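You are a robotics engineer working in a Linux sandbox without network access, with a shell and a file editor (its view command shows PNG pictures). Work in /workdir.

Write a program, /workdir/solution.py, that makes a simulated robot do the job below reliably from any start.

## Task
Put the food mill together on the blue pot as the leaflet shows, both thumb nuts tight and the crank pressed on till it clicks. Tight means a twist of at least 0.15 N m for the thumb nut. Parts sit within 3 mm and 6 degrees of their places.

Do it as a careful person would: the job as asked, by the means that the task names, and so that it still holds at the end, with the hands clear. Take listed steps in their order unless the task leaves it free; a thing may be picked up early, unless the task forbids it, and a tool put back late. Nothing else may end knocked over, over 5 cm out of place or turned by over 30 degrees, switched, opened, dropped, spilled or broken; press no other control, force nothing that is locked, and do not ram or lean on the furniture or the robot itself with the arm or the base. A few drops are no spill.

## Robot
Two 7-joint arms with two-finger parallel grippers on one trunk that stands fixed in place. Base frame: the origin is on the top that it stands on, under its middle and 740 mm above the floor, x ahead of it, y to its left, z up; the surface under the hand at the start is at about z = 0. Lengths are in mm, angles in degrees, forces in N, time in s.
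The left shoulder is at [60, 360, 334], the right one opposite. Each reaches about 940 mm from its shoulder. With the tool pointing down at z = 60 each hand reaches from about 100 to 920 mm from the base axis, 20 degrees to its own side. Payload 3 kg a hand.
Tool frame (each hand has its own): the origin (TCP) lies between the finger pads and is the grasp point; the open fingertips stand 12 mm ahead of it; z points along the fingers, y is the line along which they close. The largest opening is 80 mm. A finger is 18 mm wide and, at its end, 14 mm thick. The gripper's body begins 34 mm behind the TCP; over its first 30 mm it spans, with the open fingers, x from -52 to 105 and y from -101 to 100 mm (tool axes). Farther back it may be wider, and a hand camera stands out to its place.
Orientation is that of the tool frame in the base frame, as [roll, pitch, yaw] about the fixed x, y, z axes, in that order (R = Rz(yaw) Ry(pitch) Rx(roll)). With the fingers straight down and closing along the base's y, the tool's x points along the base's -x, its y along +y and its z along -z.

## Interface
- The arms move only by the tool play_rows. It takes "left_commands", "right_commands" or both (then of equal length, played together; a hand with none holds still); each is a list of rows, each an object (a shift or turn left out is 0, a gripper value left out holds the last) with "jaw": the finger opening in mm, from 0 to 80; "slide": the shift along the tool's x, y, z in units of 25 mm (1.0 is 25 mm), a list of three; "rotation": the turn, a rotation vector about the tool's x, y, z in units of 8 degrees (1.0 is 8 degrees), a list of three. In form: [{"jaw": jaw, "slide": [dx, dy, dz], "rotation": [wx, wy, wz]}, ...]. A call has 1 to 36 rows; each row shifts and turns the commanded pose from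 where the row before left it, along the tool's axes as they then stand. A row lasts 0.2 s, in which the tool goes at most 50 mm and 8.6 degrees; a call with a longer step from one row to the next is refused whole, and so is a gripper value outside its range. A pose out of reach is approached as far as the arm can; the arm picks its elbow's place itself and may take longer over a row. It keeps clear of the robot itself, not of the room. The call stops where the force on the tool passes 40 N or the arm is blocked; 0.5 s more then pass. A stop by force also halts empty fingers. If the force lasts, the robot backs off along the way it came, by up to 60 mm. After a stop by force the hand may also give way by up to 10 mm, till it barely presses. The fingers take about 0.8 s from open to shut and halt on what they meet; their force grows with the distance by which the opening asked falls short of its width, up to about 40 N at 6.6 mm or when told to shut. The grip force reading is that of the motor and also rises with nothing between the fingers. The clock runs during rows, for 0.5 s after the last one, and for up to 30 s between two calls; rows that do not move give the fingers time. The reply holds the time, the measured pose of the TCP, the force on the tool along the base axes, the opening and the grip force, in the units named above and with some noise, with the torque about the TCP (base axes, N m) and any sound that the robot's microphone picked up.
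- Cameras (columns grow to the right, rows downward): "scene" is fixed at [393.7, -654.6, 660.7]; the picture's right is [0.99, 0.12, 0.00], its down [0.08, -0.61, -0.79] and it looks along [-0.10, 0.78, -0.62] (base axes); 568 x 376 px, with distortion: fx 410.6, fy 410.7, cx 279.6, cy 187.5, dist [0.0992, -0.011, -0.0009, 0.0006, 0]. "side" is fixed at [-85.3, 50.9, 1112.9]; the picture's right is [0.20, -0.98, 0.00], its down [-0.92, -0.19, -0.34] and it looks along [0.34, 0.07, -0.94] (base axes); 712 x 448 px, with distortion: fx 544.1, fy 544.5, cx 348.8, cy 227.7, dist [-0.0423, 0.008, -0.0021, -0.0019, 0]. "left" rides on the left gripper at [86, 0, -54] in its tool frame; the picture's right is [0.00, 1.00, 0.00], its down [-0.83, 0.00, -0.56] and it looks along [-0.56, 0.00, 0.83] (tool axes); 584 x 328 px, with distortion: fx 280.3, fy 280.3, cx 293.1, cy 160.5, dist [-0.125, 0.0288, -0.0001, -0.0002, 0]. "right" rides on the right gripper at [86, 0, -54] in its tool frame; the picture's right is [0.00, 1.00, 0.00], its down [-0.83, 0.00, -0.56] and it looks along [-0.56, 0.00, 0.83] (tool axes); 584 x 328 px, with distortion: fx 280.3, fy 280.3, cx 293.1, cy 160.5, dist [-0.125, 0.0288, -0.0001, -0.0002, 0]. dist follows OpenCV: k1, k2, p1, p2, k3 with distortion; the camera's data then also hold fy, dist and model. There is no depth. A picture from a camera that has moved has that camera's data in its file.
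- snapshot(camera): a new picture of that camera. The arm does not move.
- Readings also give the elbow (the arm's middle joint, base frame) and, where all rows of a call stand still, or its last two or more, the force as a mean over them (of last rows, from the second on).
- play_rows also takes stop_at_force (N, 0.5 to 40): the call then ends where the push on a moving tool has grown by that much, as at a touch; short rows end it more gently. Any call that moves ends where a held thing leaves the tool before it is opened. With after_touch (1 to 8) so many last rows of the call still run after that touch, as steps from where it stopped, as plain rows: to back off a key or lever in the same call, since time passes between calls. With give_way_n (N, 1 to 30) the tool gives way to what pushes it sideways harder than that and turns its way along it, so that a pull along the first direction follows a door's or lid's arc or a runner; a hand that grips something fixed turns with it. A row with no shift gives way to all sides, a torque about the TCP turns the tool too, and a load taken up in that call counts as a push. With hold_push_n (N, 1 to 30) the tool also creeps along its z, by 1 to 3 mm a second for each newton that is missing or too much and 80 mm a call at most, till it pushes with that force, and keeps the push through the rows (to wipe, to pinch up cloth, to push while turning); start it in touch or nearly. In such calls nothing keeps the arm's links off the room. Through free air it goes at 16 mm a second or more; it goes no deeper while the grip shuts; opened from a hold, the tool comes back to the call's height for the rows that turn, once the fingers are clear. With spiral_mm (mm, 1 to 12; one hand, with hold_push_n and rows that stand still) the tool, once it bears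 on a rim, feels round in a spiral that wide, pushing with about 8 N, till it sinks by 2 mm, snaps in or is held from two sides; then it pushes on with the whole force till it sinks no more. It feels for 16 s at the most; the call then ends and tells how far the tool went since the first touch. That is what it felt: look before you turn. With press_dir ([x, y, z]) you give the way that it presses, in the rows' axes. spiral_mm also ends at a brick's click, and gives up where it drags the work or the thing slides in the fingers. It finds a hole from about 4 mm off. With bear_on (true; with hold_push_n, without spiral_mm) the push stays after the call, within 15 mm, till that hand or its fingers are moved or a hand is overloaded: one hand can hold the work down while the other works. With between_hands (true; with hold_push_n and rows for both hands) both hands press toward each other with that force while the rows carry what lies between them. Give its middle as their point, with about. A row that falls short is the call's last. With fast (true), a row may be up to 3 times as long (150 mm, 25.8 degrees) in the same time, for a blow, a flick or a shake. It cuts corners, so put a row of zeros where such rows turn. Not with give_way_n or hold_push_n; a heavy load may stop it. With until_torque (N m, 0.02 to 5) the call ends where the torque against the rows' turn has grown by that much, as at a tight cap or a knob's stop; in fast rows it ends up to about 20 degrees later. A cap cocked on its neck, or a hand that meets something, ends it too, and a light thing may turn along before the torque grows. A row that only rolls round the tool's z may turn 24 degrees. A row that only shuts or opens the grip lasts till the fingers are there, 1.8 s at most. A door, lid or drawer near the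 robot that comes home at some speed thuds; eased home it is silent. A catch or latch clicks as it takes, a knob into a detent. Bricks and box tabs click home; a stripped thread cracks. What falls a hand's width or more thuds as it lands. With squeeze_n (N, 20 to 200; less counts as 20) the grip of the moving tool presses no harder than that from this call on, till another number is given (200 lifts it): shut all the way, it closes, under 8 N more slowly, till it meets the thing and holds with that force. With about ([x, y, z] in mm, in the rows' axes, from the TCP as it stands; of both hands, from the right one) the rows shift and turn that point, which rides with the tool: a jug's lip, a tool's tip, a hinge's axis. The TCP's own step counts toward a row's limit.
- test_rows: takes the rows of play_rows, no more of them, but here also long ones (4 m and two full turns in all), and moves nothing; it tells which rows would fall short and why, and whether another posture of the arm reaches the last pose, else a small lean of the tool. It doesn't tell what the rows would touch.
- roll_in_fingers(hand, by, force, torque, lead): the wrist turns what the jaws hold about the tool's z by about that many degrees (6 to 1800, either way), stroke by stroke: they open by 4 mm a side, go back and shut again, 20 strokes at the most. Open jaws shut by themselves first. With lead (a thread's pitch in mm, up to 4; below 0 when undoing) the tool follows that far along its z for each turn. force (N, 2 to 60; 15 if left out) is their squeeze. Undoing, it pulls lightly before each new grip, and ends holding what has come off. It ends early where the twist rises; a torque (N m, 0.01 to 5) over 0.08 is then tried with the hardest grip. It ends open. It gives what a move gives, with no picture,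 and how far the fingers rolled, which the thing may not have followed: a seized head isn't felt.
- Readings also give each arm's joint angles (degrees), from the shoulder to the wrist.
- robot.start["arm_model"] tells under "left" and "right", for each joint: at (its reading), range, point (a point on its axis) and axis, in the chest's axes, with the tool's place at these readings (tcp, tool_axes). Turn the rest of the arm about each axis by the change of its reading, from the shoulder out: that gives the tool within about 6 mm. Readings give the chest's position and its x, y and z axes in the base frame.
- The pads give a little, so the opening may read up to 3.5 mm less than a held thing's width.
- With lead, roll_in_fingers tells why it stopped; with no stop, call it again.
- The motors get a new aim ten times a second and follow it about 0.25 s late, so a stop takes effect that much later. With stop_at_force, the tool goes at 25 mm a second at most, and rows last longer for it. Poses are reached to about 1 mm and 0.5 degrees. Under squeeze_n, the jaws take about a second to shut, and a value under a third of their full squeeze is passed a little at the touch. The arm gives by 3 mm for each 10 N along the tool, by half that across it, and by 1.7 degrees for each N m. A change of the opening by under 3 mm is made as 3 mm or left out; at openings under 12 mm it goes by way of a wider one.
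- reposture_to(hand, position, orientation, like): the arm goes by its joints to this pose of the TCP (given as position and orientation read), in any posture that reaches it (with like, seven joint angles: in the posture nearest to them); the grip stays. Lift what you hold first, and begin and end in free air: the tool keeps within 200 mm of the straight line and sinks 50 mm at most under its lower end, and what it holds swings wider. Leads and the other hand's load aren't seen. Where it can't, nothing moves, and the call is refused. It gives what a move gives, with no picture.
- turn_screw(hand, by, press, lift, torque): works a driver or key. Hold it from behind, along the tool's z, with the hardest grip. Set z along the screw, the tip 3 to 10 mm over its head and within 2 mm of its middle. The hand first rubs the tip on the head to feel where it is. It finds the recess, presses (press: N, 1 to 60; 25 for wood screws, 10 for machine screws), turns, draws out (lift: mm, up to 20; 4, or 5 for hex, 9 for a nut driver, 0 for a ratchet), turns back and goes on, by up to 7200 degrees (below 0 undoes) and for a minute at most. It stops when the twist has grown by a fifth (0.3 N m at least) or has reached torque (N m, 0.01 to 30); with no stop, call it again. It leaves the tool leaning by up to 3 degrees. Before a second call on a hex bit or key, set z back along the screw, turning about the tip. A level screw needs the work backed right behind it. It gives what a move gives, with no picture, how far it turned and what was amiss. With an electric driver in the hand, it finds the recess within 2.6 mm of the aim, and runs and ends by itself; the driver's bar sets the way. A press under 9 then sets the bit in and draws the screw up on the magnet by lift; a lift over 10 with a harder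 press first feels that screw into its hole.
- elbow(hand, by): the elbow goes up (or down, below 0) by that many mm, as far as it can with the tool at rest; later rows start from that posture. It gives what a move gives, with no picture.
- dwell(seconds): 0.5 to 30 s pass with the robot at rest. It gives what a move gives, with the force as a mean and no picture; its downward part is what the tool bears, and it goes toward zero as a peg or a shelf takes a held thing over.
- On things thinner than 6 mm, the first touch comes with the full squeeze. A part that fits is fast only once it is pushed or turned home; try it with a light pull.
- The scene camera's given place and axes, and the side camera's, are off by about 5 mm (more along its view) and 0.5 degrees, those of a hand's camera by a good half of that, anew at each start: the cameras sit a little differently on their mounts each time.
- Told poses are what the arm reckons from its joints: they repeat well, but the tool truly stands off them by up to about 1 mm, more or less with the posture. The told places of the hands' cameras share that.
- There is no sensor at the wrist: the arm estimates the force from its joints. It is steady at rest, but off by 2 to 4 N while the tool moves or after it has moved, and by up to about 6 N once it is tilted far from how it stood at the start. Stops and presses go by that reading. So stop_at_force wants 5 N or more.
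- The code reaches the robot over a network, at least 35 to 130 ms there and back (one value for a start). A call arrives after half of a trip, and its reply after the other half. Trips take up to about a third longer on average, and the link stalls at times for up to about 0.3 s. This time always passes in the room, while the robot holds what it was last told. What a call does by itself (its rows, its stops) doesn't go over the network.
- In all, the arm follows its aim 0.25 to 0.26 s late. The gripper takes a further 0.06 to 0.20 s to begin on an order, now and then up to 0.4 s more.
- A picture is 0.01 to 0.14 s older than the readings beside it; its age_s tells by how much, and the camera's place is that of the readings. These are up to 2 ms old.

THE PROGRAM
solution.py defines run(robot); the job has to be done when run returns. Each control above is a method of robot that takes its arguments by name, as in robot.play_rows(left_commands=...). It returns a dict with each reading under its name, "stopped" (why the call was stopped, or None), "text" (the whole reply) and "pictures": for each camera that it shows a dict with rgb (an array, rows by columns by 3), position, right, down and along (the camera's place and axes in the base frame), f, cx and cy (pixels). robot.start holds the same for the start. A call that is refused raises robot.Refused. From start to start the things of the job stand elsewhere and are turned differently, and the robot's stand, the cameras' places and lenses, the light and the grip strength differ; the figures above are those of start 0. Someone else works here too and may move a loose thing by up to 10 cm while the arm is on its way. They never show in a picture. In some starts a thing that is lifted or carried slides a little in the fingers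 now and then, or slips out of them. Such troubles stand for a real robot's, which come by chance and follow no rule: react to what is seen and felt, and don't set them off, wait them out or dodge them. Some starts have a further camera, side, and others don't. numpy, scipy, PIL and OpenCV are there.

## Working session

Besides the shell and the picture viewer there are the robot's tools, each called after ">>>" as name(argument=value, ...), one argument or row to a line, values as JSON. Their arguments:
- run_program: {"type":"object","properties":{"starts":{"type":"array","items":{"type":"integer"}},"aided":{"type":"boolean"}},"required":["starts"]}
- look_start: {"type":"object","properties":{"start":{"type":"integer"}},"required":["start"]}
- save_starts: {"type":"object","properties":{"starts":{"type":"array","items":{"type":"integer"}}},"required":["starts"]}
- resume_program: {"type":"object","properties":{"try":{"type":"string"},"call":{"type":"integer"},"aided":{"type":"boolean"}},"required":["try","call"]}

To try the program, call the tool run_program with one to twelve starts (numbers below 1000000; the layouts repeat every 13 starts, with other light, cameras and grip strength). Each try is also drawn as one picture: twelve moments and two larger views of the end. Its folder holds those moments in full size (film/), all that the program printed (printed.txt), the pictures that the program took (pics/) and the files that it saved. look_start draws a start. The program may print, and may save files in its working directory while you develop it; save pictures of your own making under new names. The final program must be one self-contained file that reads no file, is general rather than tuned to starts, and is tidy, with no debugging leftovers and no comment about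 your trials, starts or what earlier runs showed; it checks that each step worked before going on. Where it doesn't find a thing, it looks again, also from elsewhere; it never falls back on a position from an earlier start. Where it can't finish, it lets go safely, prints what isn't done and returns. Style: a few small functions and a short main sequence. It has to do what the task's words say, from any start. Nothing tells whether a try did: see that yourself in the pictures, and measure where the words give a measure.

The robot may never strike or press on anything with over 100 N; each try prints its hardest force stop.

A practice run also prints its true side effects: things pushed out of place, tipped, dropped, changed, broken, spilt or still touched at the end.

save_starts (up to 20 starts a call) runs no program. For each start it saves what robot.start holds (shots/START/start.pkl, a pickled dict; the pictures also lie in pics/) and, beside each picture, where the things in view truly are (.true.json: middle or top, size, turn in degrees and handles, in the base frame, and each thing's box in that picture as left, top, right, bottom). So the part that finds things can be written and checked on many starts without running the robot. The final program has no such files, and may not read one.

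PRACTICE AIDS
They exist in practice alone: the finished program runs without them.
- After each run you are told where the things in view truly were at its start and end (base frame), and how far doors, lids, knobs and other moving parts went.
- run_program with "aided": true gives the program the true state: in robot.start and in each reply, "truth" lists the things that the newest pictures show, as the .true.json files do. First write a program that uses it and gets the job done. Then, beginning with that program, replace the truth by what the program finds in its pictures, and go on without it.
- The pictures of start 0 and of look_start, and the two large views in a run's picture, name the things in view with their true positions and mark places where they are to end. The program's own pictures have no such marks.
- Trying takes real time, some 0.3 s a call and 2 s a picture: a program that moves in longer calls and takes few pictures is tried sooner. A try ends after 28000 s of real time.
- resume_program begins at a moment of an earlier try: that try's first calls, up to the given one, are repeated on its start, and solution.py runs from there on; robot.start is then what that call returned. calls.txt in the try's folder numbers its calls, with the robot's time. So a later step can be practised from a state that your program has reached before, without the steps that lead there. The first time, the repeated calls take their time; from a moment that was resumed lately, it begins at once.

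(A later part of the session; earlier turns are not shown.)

>>> run_program(
  starts=[1,5,16,9,23,34],
  aided=true,
)

```text
start 1: the program ran to its end; ended at 1016 s after 488 calls; force stops 0; side effects: none; picture: runs/047_start1/film.png
truly, at the start (base frame, mm): enamel pot middle [405.0, 168.0, 45.0], turned -77.0 degrees; mill bowl middle [305.0, 513.0, 48.0], turned 21.0 degrees; sieve disc middle [158.0, -7.0, 10.0], turned -74.0 degrees; mill paddle middle [244.0, -284.0, 52.0], turned 62.0 degrees; spacer sleeve middle [299.0, -46.0, 8.0], turned -23.0 degrees; cross bar middle [416.0, -89.0, 18.0], turned -79.0 degrees; thumb nut middle [202.0, 157.0, 8.0], turned -1.0 degrees; thumb nut middle [494.0, -4.0, 8.0], turned 20.0 degrees; mill crank middle [304.0, -183.0, 10.0], turned 0.0 degrees; leaflet middle [689.0, 239.0, 133.0], turned -83.0 degrees; bar rest middle [416.0, -89.0, 7.0], turned -79.0 degrees
truly, at the end (base frame, mm): enamel pot middle [405.0, 168.0, 45.0], turned -77.0 degrees; mill bowl middle [305.0, 513.0, 48.0], turned 21.0 degrees; sieve disc middle [158.0, -7.0, 10.0], turned -74.0 degrees; mill paddle middle [244.0, -284.0, 52.0], turned 62.0 degrees; spacer sleeve middle [517.0, -175.0, 8.0], turned 52.0 degrees; cross bar middle [416.0, -89.0, 18.0], turned -79.0 degrees; thumb nut middle [202.0, 157.0, 8.0], turned -1.0 degrees; thumb nut middle [521.0, 19.0, 8.0], turned 22.0 degrees; mill crank middle [304.0, -183.0, 10.0], turned 0.0 degrees; bar rest middle [416.0, -89.0, 7.0], turned -79.0 degrees
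55 FLIP NUT
55 Setback no forced plan
97   believed 0 true 0 [494.0, -4.0, 8.0]
97 Setback no forced plan
139   believed 0 true 0 [494.0, -4.0, 8.0]
139 Setback no forced plan
181   believed 0 true 0 [202.0, 157.0, 8.0]
181 Setback no forced plan
223   believed 0 true 0 [494.0, -4.0, 8.0]
223 Setback no forced plan
265   believed 0 true 0 [494.0, -4.0, 8.0]
265 RIGHT NUT
328   believed 0 true 0 [521.0, 19.0, 8.0]
328 FLIP SPACER
392   believed 0 true 90 [587.0, -107.0, 9.0]
405 Setback the spacer slipped out of the fingers
452   believed 0 true 180 [517.0, -175.0, 8.0]
488 END real 1418 cpu 459

start 5: the program crashed; ended at 292 s after 140 calls; force stops 0; side effects: mill nut1 is still touched; mill nut0 is still touched; picture: runs/047_start5/film.png
truly, at the start (base frame, mm): enamel pot middle [473.0, -48.0, 45.0], turned -92.0 degrees; mill bowl middle [470.0, -321.0, 48.0], turned -107.0 degrees; sieve disc middle [654.0, 218.0, 10.0], turned 18.0 degrees; mill paddle middle [342.0, 388.0, 52.0], turned 149.0 degrees; spacer sleeve middle [444.0, 208.0, 8.0], turned -23.0 degrees; cross bar middle [350.0, 200.0, 18.0], turned 88.0 degrees; thumb nut middle [544.0, 224.0, 8.0], turned 57.0 degrees; thumb nut middle [610.0, 115.0, 8.0], turned 164.0 degrees; mill crank middle [601.0, 348.0, 10.0], turned -30.0 degrees; bar rest middle [350.0, 200.0, 7.0], turned 88.0 degrees; leaflet middle [182.0, -75.0, 133.0], turned 91.0 degrees
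truly, at the end (base frame, mm): enamel pot middle [473.0, -48.0, 45.0], turned -92.0 degrees; mill bowl middle [470.0, -321.0, 48.0], turned -107.0 degrees; sieve disc middle [654.0, 218.0, 10.0], turned 18.0 degrees; mill paddle middle [342.0, 388.0, 52.0], turned 149.0 degrees; spacer sleeve middle [444.0, 208.0, 8.0], turned -23.0 degrees; cross bar middle [350.0, 200.0, 18.0], turned 88.0 degrees; thumb nut middle [535.0, 118.0, 12.0], turned 42.0 degrees; thumb nut middle [520.0, 79.0, 16.0], turned 120.0 degrees; mill crank middle [601.0, 348.0, 10.0], turned -30.0 degrees; bar rest middle [350.0, 200.0, 7.0], turned 88.0 degrees; leaflet middle [182.0, -75.0, 133.0], turned 91.0 degrees
55 FLIP NUT
117   believed 0 true 0 [610.0, 115.0, 8.0]
135 Setback the thumb nut met something over the table
140 END real 465 cpu 116
Traceback (most recent call last):
  File "solution.py", line 1584, in run
    try: _run2(robot)
         ~~~~~^^^^^^^
  File "solution.py", line 1561, in run
    try: _run(SPY)
         ~~~~^^^^^
  File "solution.py", line 1632, in _run
    if turn_over(scene,nut,NUT.rests[-1]):
       ~~~~~~~~~^^^^^^^^^^^^^^^^^^^^^^^^^
  File "solution.py", line 1620, in turn_over
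    if resurvey(scene,part)>170: return True
       ~~~~~~~~^^^^^^^^^^^^
  File "solution.py", line 1609, in resurvey
    clear_hands(scene); SEEN.clear(); scene.survey(); t=true_of(part)
    ~~~~~~~~~~~^^^^^^^
  File "solution.py", line 1246, in clear_hands
    shift(scene, arm.load)
    ~~~~~^^^^^^^^^^^^^^^^^
  File "solution.py", line 1227, in shift
    raise Setback(f"the {part.name} met something over the table")
<run_path>.Setback: the thumb nut met something over the table

start 16: the program ran to its end; ended at 697 s after 349 calls; force stops 0; side effects: none; picture: runs/047_start16/film.png
truly, at the start (base frame, mm): enamel pot middle [622.0, 82.0, 45.0], turned 172.0 degrees; mill bowl middle [925.0, 89.0, 48.0], turned -67.0 degrees; sieve disc middle [433.0, 236.0, 10.0], turned -97.0 degrees; mill paddle middle [84.0, 168.0, 52.0], turned -9.0 degrees; spacer sleeve middle [357.0, -109.0, 8.0], turned 20.0 degrees; cross bar middle [328.0, 29.0, 18.0], turned 179.0 degrees; thumb nut middle [224.0, 243.0, 8.0], turned 128.0 degrees; thumb nut middle [348.0, 124.0, 8.0], turned -102.0 degrees; mill crank middle [325.0, 349.0, 10.0], turned -72.0 degrees; leaflet middle [674.0, -263.0, 133.0], turned 176.0 degrees; bar rest middle [328.0, 29.0, 7.0], turned 179.0 degrees
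truly, at the end (base frame, mm): enamel pot middle [622.0, 82.0, 45.0], turned 172.0 degrees; mill bowl middle [925.0, 89.0, 48.0], turned -67.0 degrees; sieve disc middle [433.0, 236.0, 10.0], turned -97.0 degrees; mill paddle middle [84.0, 168.0, 52.0], turned -9.0 degrees; spacer sleeve middle [357.0, -109.0, 8.0], turned 20.0 degrees; cross bar middle [328.0, 29.0, 18.0], turned 179.0 degrees; thumb nut middle [461.0, 140.0, 8.0], turned 84.0 degrees; thumb nut middle [349.0, 130.0, 12.0], turned -89.0 degrees; mill crank middle [325.0, 349.0, 10.0], turned -72.0 degrees
55 FLIP NUT
118   believed 0 true 0 [224.0, 243.0, 8.0]
118 Setback no forced plan
160   believed 0 true 0 [224.0, 243.0, 8.0]
160 Setback no forced plan
202   believed 0 true 0 [224.0, 243.0, 8.0]
202 Setback no forced plan
244   believed 0 true 0 [224.0, 243.0, 8.0]
244 Setback no forced plan
286   believed 0 true 0 [224.0, 243.0, 8.0]
286 RIGHT NUT
349   believed 0 true 0 [461.0, 140.0, 8.0]
349 FLIP SPACER
349 END real 1016 cpu 322

start 9: the program ran to its end; ended at 693 s after 351 calls; force stops 0; side effects: none; picture: runs/047_start9/film.png
truly, at the start (base frame, mm): enamel pot middle [505.0, -18.0, 45.0], turned 3.0 degrees; mill bowl middle [441.0, -409.0, 48.0], turned -144.0 degrees; sieve disc middle [717.0, 91.0, 10.0], turned -154.0 degrees; mill paddle middle [504.0, 375.0, 52.0], turned -88.0 degrees; spacer sleeve middle [391.0, 147.0, 8.0], turned 61.0 degrees; cross bar middle [321.0, 171.0, 18.0], turned 90.0 degrees; thumb nut middle [386.0, 26.0, 8.0], turned -9.0 degrees; thumb nut middle [646.0, 197.0, 8.0], turned 25.0 degrees; mill crank middle [394.0, 389.0, 10.0], turned -138.0 degrees; bar rest middle [321.0, 171.0, 7.0], turned 90.0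 degrees
truly, at the end (base frame, mm): enamel pot middle [505.0, -18.0, 45.0], turned 3.0 degrees; mill bowl middle [441.0, -409.0, 48.0], turned -144.0 degrees; sieve disc middle [717.0, 91.0, 10.0], turned -154.0 degrees; mill paddle middle [504.0, 375.0, 52.0], turned -88.0 degrees; spacer sleeve middle [391.0, 147.0, 8.0], turned 61.0 degrees; cross bar middle [321.0, 171.0, 18.0], turned 90.0 degrees; thumb nut middle [341.0, -40.0, 8.0], turned -9.0 degrees; thumb nut middle [483.0, 196.0, 8.0], turned -9.0 degrees; mill crank middle [394.0, 389.0, 10.0], turned -138.0 degrees
55 FLIP NUT
55 Setback no forced plan
97   believed 0 true 0 [646.0, 197.0, 8.0]
162   believed 0 true 0 [386.0, 26.0, 8.0]
162 Setback no forced plan
204   believed 0 true 0 [386.0, 26.0, 8.0]
204 Setback no forced plan
246   believed 0 true 0 [386.0, 26.0, 8.0]
246 Setback no forced plan
288   believed 0 true 0 [386.0, 26.0, 8.0]
288 RIGHT NUT
351   believed 0 true 0 [341.0, -40.0, 8.0]
351 FLIP SPACER
351 END real 1038 cpu 337

start 23: the program ran to its end; ended at 1278 s after 641 calls; force stops 0; side effects: none; picture: runs/047_start23/film.png
truly, at the start (base frame, mm): enamel pot middle [318.0, -279.0, 45.0], turned 2.0 degrees; mill bowl middle [390.0, 38.0, 48.0], turned -167.0 degrees; sieve disc middle [200.0, -615.0, 10.0], turned 151.0 degrees; mill paddle middle [391.0, -683.0, 52.0], turned 165.0 degrees; spacer sleeve middle [521.0, -163.0, 8.0], turned -48.0 degrees; cross bar middle [472.0, -461.0, 18.0], turned -92.0 degrees; thumb nut middle [438.0, -213.0, 8.0], turned -123.0 degrees; thumb nut middle [551.0, -552.0, 8.0], turned 123.0 degrees; mill crank middle [290.0, -487.0, 10.0], turned 174.0 degrees; leaflet middle [686.0, -140.0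, 133.0], turned -82.0 degrees; bar rest middle [472.0, -461.0, 7.0], turned -92.0 degrees
truly, at the end (base frame, mm): enamel pot middle [318.0, -279.0, 45.0], turned 2.0 degrees; mill bowl middle [390.0, 38.0, 48.0], turned -167.0 degrees; sieve disc middle [200.0, -615.0, 10.0], turned 151.0 degrees; mill paddle middle [391.0, -683.0, 52.0], turned 165.0 degrees; spacer sleeve middle [467.0, -161.0, 9.0], turned 89.0 degrees; cross bar middle [472.0, -461.0, 18.0], turned -92.0 degrees; thumb nut middle [522.0, 201.0, 8.0], turned -82.0 degrees; thumb nut middle [551.0, -552.0, 8.0], turned 123.0 degrees; mill crank middle [290.0, -487.0, 10.0], turned 174.0 degrees; scrap tray middle [375.0, 930.0, 13.0], turned -90.0 degrees
55 FLIP NUT
55 Setback no forced plan
97   believed 0 true 0 [438.0, -213.0, 8.0]
97 Setback no forced plan
139   believed 0 true 0 [438.0, -213.0, 8.0]
139 Setback no forced plan
181   believed 0 true 0 [438.0, -213.0, 8.0]
181 Setback no forced plan
223   believed 0 true 0 [438.0, -213.0, 8.0]
223 Setback no forced plan
265   believed 0 true 0 [438.0, -213.0, 8.0]
265 RIGHT NUT
330   believed 0 true 0 [522.0, 201.0, 8.0]
330 FLIP SPACER
395   believed 90 true 90 [581.0, 152.0, 9.0]
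459   believed 90 true 90 [469.0, -163.0, 9.0]
523   believed 90 true 90 [462.0, -157.0, 9.0]
585   believed 90 true 90 [467.0, -161.0, 9.0]
594 Setback the spacer isn't where it was
641   believed 90 true 90 [467.0, -161.0, 9.0]
641 END real 1666 cpu 504

start 34: the program ran to its end; ended at 1170 s after 577 calls; force stops 0; side effects: none; picture: runs/047_start34/film.png
truly, at the start (base frame, mm): enamel pot middle [357.0, -197.0, 45.0], turned -1.0 degrees; mill bowl middle [360.0, 116.0, 48.0], turned -8.0 degrees; sieve disc middle [195.0, -295.0, 10.0], turned -97.0 degrees; mill paddle middle [156.0, -654.0, 52.0], turned -57.0 degrees; spacer sleeve middle [242.0, -417.0, 8.0], turned -50.0 degrees; cross bar middle [409.0, -466.0, 18.0], turned -107.0 degrees; thumb nut middle [471.0, -191.0, 8.0], turned 91.0 degrees; thumb nut middle [526.0, -533.0, 8.0], turned 15.0 degrees; mill crank middle [307.0, -611.0, 10.0], turned 164.0 degrees; bar rest middle [409.0, -466.0, 7.0], turned -107.0 degrees; leaflet middle [671.0, -208.0, 133.0], turned -103.0 degrees
truly, at the end (base frame, mm): enamel pot middle [357.0, -197.0, 45.0], turned -1.0 degrees; mill bowl middle [360.0, 116.0, 48.0], turned -8.0 degrees; sieve disc middle [195.0, -295.0, 10.0], turned -97.0 degrees; mill paddle middle [156.0, -654.0, 52.0], turned -57.0 degrees; spacer sleeve middle [242.0, -417.0, 8.0], turned -50.0 degrees; cross bar middle [409.0, -466.0, 18.0], turned -107.0 degrees; thumb nut middle [459.0, -40.0, 8.0], turned 90.0 degrees; thumb nut middle [543.0, 41.0, 8.0], turned 13.0 degrees; mill crank middle [307.0, -611.0, 10.0], turned 164.0 degrees; scrap tray middle [375.0, 930.0, 13.0], turned -90.0 degrees
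55 FLIP NUT
55 Setback no forced plan
97   believed 0 true 0 [526.0, -533.0, 8.0]
109 Setback the thumb nut slipped out of the fingers
156   believed 0 true 0 [471.0, -191.0, 8.0]
156 Setback no forced plan
198   believed 0 true 0 [531.0, -69.0, 8.0]
262   believed 0 true 0 [471.0, -191.0, 8.0]
262 Setback no forced plan
304   believed 0 true 0 [471.0, -191.0, 8.0]
304 RIGHT NUT
367   believed 0 true 0 [459.0, -40.0, 8.0]
367 FLIP SPACER
367 Setback no forced plan
409   believed 0 true 0 [242.0, -417.0, 8.0]
409 Setback no forced plan
451   believed 0 true 0 [242.0, -417.0, 8.0]
451 Setback no forced plan
493   believed 0 true 0 [242.0, -417.0, 8.0]
493 Setback no forced plan
535   believed 0 true 0 [242.0, -417.0, 8.0]
535 Setback no forced plan
577   believed 0 true 0 [242.0, -417.0, 8.0]
577 END real 1634 cpu 559
```

```bash
cd /workdir; for s in 5 16 ; do echo "== $s"; grep -v "search \(LEAF\|POT\|BOWL\|DISC\|BAR\|CRANK\|PADDLE\|SPACER\)" runs/047_start$s/log.txt | cut -c1-150 | head -52; done; echo == 1; grep -v "search \(LEAF\|POT\|BOWL\|DISC\|BAR\|CRANK\|PADDLE\|NUT\)" runs/047_start1/log.txt | sed -n '/FLIP SPACER/,$p' | cut -c1-150
```

```text
== 5
[34 51s]     fit#0 OPEN_JAWS* 0.75 d [-4.5 -1.   1.3] [-0.   0.1  0. ] at [-4.5 -1.   1.3] tilt 0.1
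[55 82s]     fit#1 OPEN_JAWS* 0.72 d [-2.5 -2.6 -3. ] [-0.1  0.3  0.1] at [-2.5 -2.6 -3. ] tilt 0.3
[55 82s]   search NUT [543.2 222.8   0. ] yaw 0 tilt 0
[55 82s]   search NUT [608.8 113.4   0. ] yaw 0 tilt 0
[55 82s] FLIP NUT
[55 82s] plan thumb nut shift None
[55 82s] plan thumb nut shift 22.0 right (r756 z17 s109 l52) -> (r680 z16 s74 l-35) +12.0
[60 123s]     fit#2 NUT 0.65 d [1.3 2.3 0.5] [-0.1  0.  -0.1] at [544.5 225.1   0.5] tilt 0.1
[63 126s]     fit#3 NUT 0.67 d [-0.8 -0.   1. ] [ 0.1  0.1 -0.1] at [543.7 225.1   1. ] tilt 0.2
[63 126s]     fit#4 NUT 0.67 d [0.1 0.1 1.6] [ 0.   0.1 -0. ] at [543.8 225.2   1.6] tilt 0.1
[63 126s]     fit#5 NUT 0.67 d [-0.  -0.   1.6] [ 0.   0.1 -0. ] at [543.7 225.2   1.6] tilt 0.1
[63 126s]     fit#6 NUT 0.38 d [ 0.5 -0.   4.2] [ 0.1 -0.2 -0.1] at [544.3 225.1  20.2] tilt 179.8
[64 129s]   feel False left [-0.5 -0.2 -0.4] F [-2.3, -0.6, 1.3]
[65 131s]   shut 24.3
[68 137s]     fit#7 NUT* 0.59 d [ 0.1 -0.3 -0.5] [ 0.  -0.1  0.1] at [519.8 139.8  74.2] tilt 89.9
[68 137s]     fit#8 NUT* 0.58 d [ 0.7 -0.4 -0.9] [-2.2 -0.  -1.6] at [520.4 139.7  73.8] tilt 88.4
[68 137s]     fit#9 NUT* 0.62 d [1.1 0.2 0.9] [ 2.8  4.9 -4.2] at [520.7 140.4  75.6] tilt 95.4
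[69 143s]   feel False left [-0.6  0.3 -0.5] F [-0.3, -0.9, 0.5]
[117 214s]   search NUT [609.4 113.6   0. ] yaw -45 tilt 0
[117 214s]   search NUT [608.8 113.9   0. ] yaw 0 tilt 0
[117 214s]   believed 0 true 0 [610.0, 115.0, 8.0]
[117 214s] plan thumb nut shift None
[117 214s] plan thumb nut shift 22.2 right (r724 z17 s114 l53) -> (r690 z16 s148 l-35) +12.0
[122 256s]     fit#10 NUT 0.64 d [1.2 2.3 0.2] [ 0.  -0.  -0.1] at [610.6 115.8   0.2] tilt 0.0
[126 259s]     fit#11 NUT 0.64 d [-0.2  0.1  1. ] [ 0.  -0.1 -0.1] at [610.4 115.9   1. ] tilt 0.1
[126 259s]     fit#12 NUT 0.67 d [-0. -0.  1.] [ 0.1 -0.1 -0.2] at [610.4 115.9   1. ] tilt 0.1
[126 259s]     fit#13 NUT 0.67 d [0.  0.  0.9] [ 0.1 -0.1 -0.3] at [610.4 115.9   0.9] tilt 0.1
[126 259s]     fit#14 NUT 0.36 d [1.  0.3 1. ] [-0.  -0.2 -0.1] at [611.4 116.2  17. ] tilt 179.8
[127 262s]   stop: play_rows stopped in row 9 (right hand): the force on the tool changed by as much as was asked; the 
[127 262s]   feel True left [11.7 -5.9 -9.4] F [-0.3, -0.7, 0.1]
[128 264s]   feel False left [ 0.5 -0.1 -0.4] F [-1.6, 0.3, 0.2]
[129 266s]   shut 24.6
[134 274s]     fit#15 NUT* 0.49 d [0.7 0.  0.3] [-0.2  0.2 -0.3] at [521.  140.1  74.7] tilt 90.2
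[134 274s]     fit#16 NUT* 0.54 d [ 2.2 -0.2  1.7] [-0.7  6.6  1.1] at [522.5 139.9  76.1] tilt 96.6
[134 274s]     fit#17 NUT* 0.53 d [ 2.6 -0.   1.4] [-0.3  5.6  0.9] at [522.9 140.1  75.9] tilt 95.6
[135 278s]   stop: play_rows stopped in row 18 (right hand): the force on the tool changed by as much as was asked; the
[135 278s]   feel True left [ -1.2   0.3 -20.3] F [0.2, -1.3, 1.9]
[135 278s] Setback the thumb nut met something over the table
[135 278s] plan thumb nut shift 10.2 right (r690 z48 s149 l-35) -> (r638 z17 s67 l53) +0.0
[139 286s]     fit#18 NUT* 0.63 d [-0.4  1.6  0.8] [ 5.   1.  -0.4] at [519.3  81.8  50.2] tilt 4.7
[139 286s]     fit#19 NUT* 0.64 d [-0.3  1.8  1.3] [ 5.9  0.6 -1.1] at [519.4  82.   50.7] tilt 5.6
[139 286s]     fit#20 NUT* 0.64 d [-0.3  1.8  1.4] [ 6.   0.7 -1. ] at [519.4  82.   50.8] tilt 5.7
[140 292s]   stop: play_rows stopped in row 23 (right hand): the force on the tool changed by as much as was asked; the
[140 292s]   feel True left [  0.2  -0.2 -10.6] F [-1.1, -0.9, 0.9]
[140 292s] END real 465 cpu 116
== 16
[34 55s]     fit#0 OPEN_JAWS* 0.72 d [-0.2 -3.3  4.3] [ 0.1 -0.  -0. ] at [-0.2 -3.3  4.3] tilt 0.1
[55 86s]     fit#1 OPEN_JAWS* 0.72 d [-0.3 -0.1  4.9] [ 0.   0.2 -0. ] at [-0.3 -0.1  4.9] tilt 0.3
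[55 86s]   search NUT [347.4 123.2   0. ] yaw 0 tilt 0
[55 86s]   search NUT [223.9 242.7   0. ] yaw -0 tilt 0
[55 86s] FLIP NUT
[55 86s] plan thumb nut shift None
[55 86s] plan thumb nut shift 31.2 right (r562 z17 s100 l53) -> (r583 z16 s106 l-35) +12.0
[60 127s]     fit#2 NUT 0.60 d [ 1.6  0.4 -0.1] [-0.   0.  -0.1] at [349.  123.7  -0.1] tilt 0.0
[64 131s]     fit#3 NUT 0.65 d [-1.2  0.6  0.3] [-0.  -0.2 -0.1] at [347.9 124.3   0.3] tilt 0.2
[64 131s]     fit#4 NUT 0.63 d [-0.  -0.   1.5] [ 0.  -0.1 -0.2] at [347.9 124.3   1.5] tilt 0.1
[64 131s]     fit#5 NUT 0.62 d [-0.3  0.2  2. ] [ 0.1  0.  -0.2] at [347.6 124.4   2. ] tilt 0.1
[64 131s]     fit#6 NUT 0.36 d [ 0.9 -0.4  3.5] [-0.1 -0.   0.1] at [348.7 123.9  19.5] tilt 179.9
[65 134s]   feel False left [ 0.   0.5 -0. ] F [-1.2, 0.9, -0.1]
[66 136s]   shut 24.8
[69 141s]     fit#7 NUT* 0.64 d [-0.2  0.1 -0.1] [ 0.   0.9 -0.5] at [339.  140.1  75.4] tilt 91.0
[69 141s]     fit#8 NUT* 0.64 d [-0.2  0.1 -0.1] [ 0.   1.  -0.5] at [338.9 140.1  75.4] tilt 91.2
[69 141s]     fit#9 NUT* 0.64 d [-0.2  0.1 -0.1] [ 0.2  1.  -0.4] at [338.9 140.1  75.4] tilt 91.2
[70 148s]   feel False left [-0.8 -0.3  0.7] F [-1.4, 0.1, 0.9]
[118 220s]   search NUT [224.6 243.3   0. ] yaw 0 tilt 0
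[118 220s]   search NUT [224.6 243.3   0. ] yaw -0 tilt 0
[118 220s]   believed 0 true 0 [224.0, 243.0, 8.0]
[118 220s] plan thumb nut shift None
[118 220s] plan thumb nut shift None
[118 220s] Setback no forced plan
[160 307s]   search NUT [223.5 243.2   0. ] yaw -0 tilt 0
[160 307s]   search NUT [224. 243.   0.] yaw -0 tilt 0
[160 307s]   believed 0 true 0 [224.0, 243.0, 8.0]
[160 307s] plan thumb nut shift None
[160 307s] plan thumb nut shift None
[160 307s] Setback no forced plan
[202 392s]   search NUT [224.1 242.9   0. ] yaw 0 tilt 0
[202 392s]   search NUT [224.5 243.    0. ] yaw -0 tilt 0
[202 392s]   believed 0 true 0 [224.0, 243.0, 8.0]
[202 392s] plan thumb nut shift None
[202 392s] plan thumb nut shift None
[202 392s] Setback no forced plan
[244 482s]   search NUT [223.5 242.9   0. ] yaw 0 tilt 0
[244 482s]   search NUT [224.  243.1   0. ] yaw 0 tilt 0
[244 482s]   believed 0 true 0 [224.0, 243.0, 8.0]
[244 482s] plan thumb nut shift None
[244 482s] plan thumb nut shift None
[244 482s] Setback no forced plan
[286 566s]   search NUT [223.9 243.1   0. ] yaw -0 tilt 0
[286 566s]   search NUT [224.3 243.1   0. ] yaw 0 tilt 0
[286 566s]   believed 0 true 0 [224.0, 243.0, 8.0]
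[286 566s] RIGHT NUT
[286 566s] plan thumb nut shift 8.6 right (r625 z16 s-75 l8) -> (r640 z16 s-96 l8) +0.0
[291 607s]     fit#10 NUT 0.62 d [-0.7 -0.   0.2] [0.1 0.  0. ] at [223.3 243.1   0.2] tilt 0.1
[295 611s]     fit#11 NUT 0.69 d [-0.8  0.   0.7] [ 0.1 -0.1 -0.1] at [222.5 243.1   0.7] tilt 0.2
[295 611s]     fit#12 NUT 0.67 d [ 0.5 -0.   0.2] [ 0.2 -0.  -0.1] at [223.  243.1   0.2] tilt 0.2
[295 611s]     fit#13 NUT 0.67 d [-0.  -0.   0.2] [ 0.2 -0.1 -0.1] at [223.  243.1   0.2] tilt 0.2
[295 611s]     fit#14 NUT 0.38 d [-0.8 -0.1  1. ] [-0.   0.3 -0.2] at [222.2 243.   17. ] tilt 179.7
== 1
[328 650s] FLIP SPACER
[328 650s] plan spacer shift None
[328 650s] plan spacer shift 24.4 right (r390 z17 s137 l53) -> (r586 z14 s118 l-37) +14.5
[333 691s]     fit#10 SPACER 0.73 d [0.4 0.5 0.5] [-0.   0.   0.2] at [298.9 -46.7   0.5] tilt 0.0
[336 694s]     fit#11 SPACER 0.77 d [-0.1 -0.2  1.7] [ 0.  -0.1  0.1] at [298.8 -46.9   1.7] tilt 0.1
[336 694s]     fit#12 SPACER 0.78 d [0.  0.1 1.1] [0.  0.  0.2] at [298.8 -46.9   1.1] tilt 0.0
[337 697s]   feel False left [ 0.7 -0.4  0.4] F [0.3, 0.4, -1.7]
[338 699s]   shut 16.3
[343 710s]     fit#13 SPACER* 0.65 d [ 0.2 -0.2  0. ] [0.5 0.7 0.1] at [581.1 -99.7  73. ] tilt 90.9
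[343 710s]     fit#14 SPACER* 0.65 d [ 0.5 -0.6 -0. ] [0.4 0.7 0. ] at [ 581.4 -100.1   72.9] tilt 90.8
[343 710s]     fit#15 SPACER* 0.65 d [ 0.7 -0.5  0.1] [ 0.4  1.5 -0.7] at [ 581.6 -100.    73. ] tilt 91.4
[344 716s]   feel False left [ 1.5  0.2 -1.3] F [1.5, -1.4, -0.8]
[392 788s]   search SPACER [ 587.5 -107.2    0. ] yaw -45 tilt 0
[392 788s]   believed 0 true 90 [587.0, -107.0, 9.0]
[392 788s] plan spacer shift None
[392 788s] plan spacer shift 19.0 left (r702 z17 s-4 l-30) -> (r693 z11 s-92 l60) +12.0
[397 828s]     fit#16 SPACER 0.41 d [ 0.4 -0.1  0.4] [-0.1  0.  -0.1] at [ 587.9 -107.3    0.4] tilt 0.1
[401 832s]     fit#17 SPACER 0.41 d [-0.5 -0.5  0.3] [-0.  -0.1 -0. ] at [ 587.5 -107.8    0.3] tilt 0.1
[401 832s]     fit#18 SPACER 0.42 d [0.1 0.2 0.4] [-0.1 -0.1 -0.3] at [ 587.6 -107.6    0.4] tilt 0.1
[402 835s]   feel False left [0.4 0.6 0.3] F [-2.2, -1.0, 2.2]
[403 837s]   shut 17.0
[405 843s]   stop: play_rows stopped in row 19 (left hand): the held thing left the tool; the commanded pose is now the
[405 843s] Setback the spacer slipped out of the fingers
[452 916s]   search SPACER [ 517.1 -175.3    0. ] yaw 0 tilt 0
[452 916s]   believed 0 true 180 [517.0, -175.0, 8.0]
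[457 957s]     fit#19 SPACER 0.68 d [0.1 0.4 0.6] [ 0.1  0.  -0.1] at [ 517.3 -174.9    0.6] tilt 0.1
[461 960s]     fit#20 SPACER 0.73 d [-0.7  0.7  1.2] [ 0.1  0.1 -0. ] at [ 516.5 -174.2    1.2] tilt 0.1
[461 960s]     fit#21 SPACER 0.73 d [ 0.4 -0.3  0.7] [ 0.1  0.1 -0.1] at [ 517.  -174.5    0.7] tilt 0.1
[471 985s]     fit#22 SPACER 0.70 d [ 0.9 -0.3  0.6] [ 0.  -0.   0.1] at [ 517.9 -174.8    0.6] tilt 0.0
[474 988s]     fit#23 SPACER 0.71 d [-0.3  0.1  2.2] [-0.1  0.  -0. ] at [ 517.7 -174.6    2.2] tilt 0.1
[474 988s]     fit#24 SPACER 0.73 d [0.1 0.  1.9] [-0.2 -0.  -0. ] at [ 517.8 -174.6    1.9] tilt 0.2
[484 1012s]     fit#25 SPACER 0.73 d [-0.3 -0.5  0.6] [0.1 0.  0.2] at [ 517.5 -175.2    0.6] tilt 0.1
[488 1016s]     fit#26 SPACER 0.79 d [ 0.  -0.7  0.7] [-0.1 -0.   0.5] at [ 517.5 -175.8    0.7] tilt 0.1
[488 1016s]     fit#27 SPACER 0.80 d [-0.1  0.5  0.5] [ 0.  -0.   0.4] at [ 517.4 -175.3    0.5] tilt 0.0
[488 1016s] END real 1418 cpu 459
```

```bash
cd /workdir && wc -l src/*.py && cat src/f_scene.py
```

```text
  105 src/a_geometry.py
  144 src/b_shapes.py
  144 src/c_vision.py
  131 src/d_search.py
  231 src/e_arm.py
  187 src/f_scene.py
  193 src/g_plan.py
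  344 src/h_job.py
 1479 total


# ---------------------------------------------------------------- the scene

# A seat lies at `point` of its base, at any of `turns` even turns. The part meets its
# `mate` `mouth` mm above the seat and is let go `drop` mm above it.
Seat = namedtuple("Seat", "base mate point turns mouth drop")
SURVEY = [(40, 380, 42), (5, 380, 42), (-30, 380, 42), (-65, 380, 42),
          (-50, 570, 12), (-20, 570, 12), (10, 570, 12), (40, 570, 12)]


def any_side(x=0, z=0):
    return frame(x, 0, z, np.arange(0, 360, 10))


def both_ways(frames):
    return np.concatenate([frames, frames @ frame(yaw=180)])


class Thing:
    """Lies on the table, sits on another thing or rides in a hand (its carrier).

    The jaws hold it, one of `widths` apart, along the y axis of one of the frames in `grips`,
    which lists them by their cost.
    """

    def __init__(self, name, shape, widths=(0,), grips=None, seat=None):
        self.name, self.shape, self.grips, self.seat = name, shape, grips, seat
        self.widths, self.width = np.array(widths), max(widths)
        self.put(None)

    @property
    def pose(self):
        if self.carrier is None:
            return self.local
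        return None if self.carrier.pose is None else self.carrier.pose @ self.local

    @property
    def seated(self):
        return isinstance(self.carrier, Thing)

    @property
    def height(self):
        """Of its seat, over the table."""
        return self.seat.point[2] + self.seat.base.height if self.seat else 0

    def put(self, pose, carrier=None):
        self.carrier = carrier
        self.local = pose if carrier is None else inverse(carrier.pose) @ pose

    def places(self):
        """The poses that it may take on its seat."""
        base, turns = self.seat.base.pose, np.arange(0, 360, 360 / self.seat.turns)
        middle = apply(base, np.array([self.seat.point]))[0]
        return frame(*middle, bearing(base[:3, 0]) + turns)


class Scene:
    """The two arms and what is known about the things on the table."""

    def __init__(self, robot):
        self.arms = [Arm(robot, "left"), Arm(robot, "right")]
        self.chance, self.surveys, self.table = np.random.default_rng(0), 0, None
        self.leaflet, self.pot = Thing("leaflet", LEAFLET), Thing("pot", POT)
        self.bar_rest = Thing("bar rest", BAR_REST)
        walls = frame(yaw=[35, 55, 125, 145, 215, 235, 305, 325]) @ frame(0, 80.7, 65, roll=-26)
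        bowl = Thing("bowl", BOWL, [3], {0: both_ways(walls)},
                     Seat(self.pot, None, (0, 0, 60), 2, 35, 0))
        disc = Thing("sieve disc", DISC, [17], {0: any_side(z=23)},
                     Seat(bowl, None, (0, 0, 3), 12, 19, 19))
        paddle = Thing("paddle", PADDLE, [8], {0: any_side(z=82)},
                       Seat(bowl, disc, (0, 0, 7), 6, 10, 0))
        spacer = Thing("spacer", SPACER, [17], {0: any_side(z=13)},
                       Seat(bowl, paddle, (0, 0, 58), 12, 54, 13))
        bar = Thing("cross bar", BAR, [24], {0: both_ways(frame(z=[12])),
                                             20: both_ways(frame(x=[-70, -25, 25, 70], z=12)),
                                             30: both_ways(frame(y=[1, -1], z=10, roll=[-12, 12]))},
                    Seat(bowl, paddle, (0, 0, 75), 2, 37, 0))
        nuts = [Thing("thumb nut", NUT, [25], {0: any_side(z=14), 1: any_side(z=19), 2: any_side()},
                      Seat(bowl, None, (x, 0, 89), 12, 6, 0)) for x in (98, -98)]
        crank = Thing("crank", CRANK, [19, 5], {0: any_side(z=18), 1: any_side(x=58.3, z=27),
                                                20: frame(30, 0, 2.65, roll=[90, -90])},
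                      Seat(bowl, paddle, (0, 0, 101), 2, 11, 0))
        self.bowl, self.disc, self.paddle, self.spacer = bowl, disc, paddle, spacer
        self.bar, self.nuts, self.crank = bar, nuts, crank
        self.things = [self.leaflet, self.pot, bowl, disc, bar, crank, paddle, *nuts, spacer]

    def bodies(self, *without):
        things = [thing for thing in [*self.things, self.bar_rest] if thing not in without]
        return [(STAND, np.eye(4))] + [(t.shape, t.pose) for t in things if t.pose is not None]

    def loose_parts(self, near, reach):
        """The parts that lie within reach of a thing, the nearest first."""
        parts = [part for part in self.things if part.seat and not part.seated and part is not near]
        distances = {part: gap(part.pose, near.pose)[0] for part in parts if part.pose is not None}
        return [part for part in sorted(distances, key=distances.get) if distances[part] < reach]

    def points(self, without):
        return np.vstack([apply(pose, shape.points) for shape, pose in self.bodies(without)])

    def obstacles(self, without=None):
        return cKDTree(self.points(without))

    def look_around(self):
        """Pictures of the table from both hands, from new viewpoints each time."""
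        views = []
        for arm in self.arms:
            shots = []
            arm.jaws(80)
            arm.swing(arm.home)
            for station in SURVEY:
                aside = self.chance.uniform(-1, 1, 3) * (12, 20, 8) * (self.surveys > 0)
                arm.follow(arm.sweep(arm.pose, arm.station(*station + aside)))
                shots.append((arm.snap(), arm.pose))
            arm.follow(arm.sweep(arm.pose, arm.overhead(arm.home)[0]))
            arm.stow()
            if not self.surveys:
                arm.calibrate([picture for picture, _ in shots])
            views += [View(shot, tool @ arm.mount, [(OPEN_JAWS, tool)]) for shot, tool in shots]
        self.surveys += 1
        return views

    def look_of(self, thing):
        if thing is self.bowl.carrier:
            bowl = [apply(self.bowl.local, solid) for solid in BOWL.solids]
            return Shape([*POT.solids, *bowl], "blue", symmetry=2)
        return thing.shape

    def survey(self):
        """Find all loose things anew, looking up to three times."""
        views, loose = [], {thing: thing.pose for thing in self.things if not thing.seated}
        for _ in range(3):
            views += self.look_around()
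            self.table = table_top(views)
            for thing in loose:
                thing.put(None)
            for thing, last in sorted(loose.items(), key=lambda item: item[1] is None):
                thing.put(search(self.look_of(thing), views, self.bodies(), self.table, last))
            if all(thing.pose is not None for thing in loose):
                break
        if self.bowl.seated and self.pot.pose is not None:
            self.track_bowl_and_pot(best_views(POT, self.pot.pose, views, []), 8)
        if self.bar.pose is not None and tilt(self.bar.pose) < 1 and 7 < self.bar.pose[2, 3] < 21:
            self.bar_rest.put(raised(self.bar.pose, -14))

    def track(self, thing, views, spread, needed=True):
        """Update a thing's pose from pictures that may show it where it was."""
        rests = [frame(z=thing.height)] if thing.seated else thing.shape.rests
        shape, start, others = thing.shape, levelled(thing.pose, rests), self.bodies(thing)
        if np.greater(gap(start, thing.pose), 5).any():
            start, spread = thing.pose, ASKEW
        if thing is self.bar.carrier:
            shape, others = BARRED_BOWL, self.bodies(thing, self.bar)
        views = [view for view in views if view.outline(shape, start, others)[2].sum() > 70]
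        pose, score = fit(shape, start, views, others, spread)
        if score > 0.4:
            thing.put(pose, thing.carrier)
        elif views and needed:
            raise Setback(f"the {thing.name} isn't where it was")

    def check_way_up(self, nut, views):
        """Tell from near by at which end a nut has its collar, which shows only faintly."""
        poses = [levelled(nut.pose @ flip, NUT.rests) for flip in (frame(), NUT.rests[-1])]
        scores = [fit(NUT, pose, views, self.bodies(nut), ON_TABLE)[1] + 0.1 * (tilt(pose) > 179)
                  for pose in poses]
        if scores[1] > scores[0]:
            nut.put(poses[1])
            raise Rethink("the thumb nut lies the other way round")

    def track_bowl_and_pot(self, views, turn):
        """Update both poses, the pot's by about so many degrees at most."""
        self.track(self.bowl, views, ON_TABLE, False)
        seen = self.bowl.pose
        self.track(self.pot, views, (*ON_TABLE[:5], turn), False)
        self.bowl.put(seen, self.pot)

    def track_load(self, arm, view):
        """Update the pose of the thing in the fingers; returns whether it was made out."""
        part, start = arm.load, arm.pose @ arm.held
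        fits = [fit(part.shape, start, [view], self.bodies(part), spread, arm.pose)
                for spread in IN_HAND]
        best = np.argmax([score - 0.05 * i for i, (_, score) in enumerate(fits)])
        pose, score = fits[best]
        if score > 0.36:
            part.put(pose, arm)
            arm.held = part.local if best else arm.held
        return score > 0.36
```

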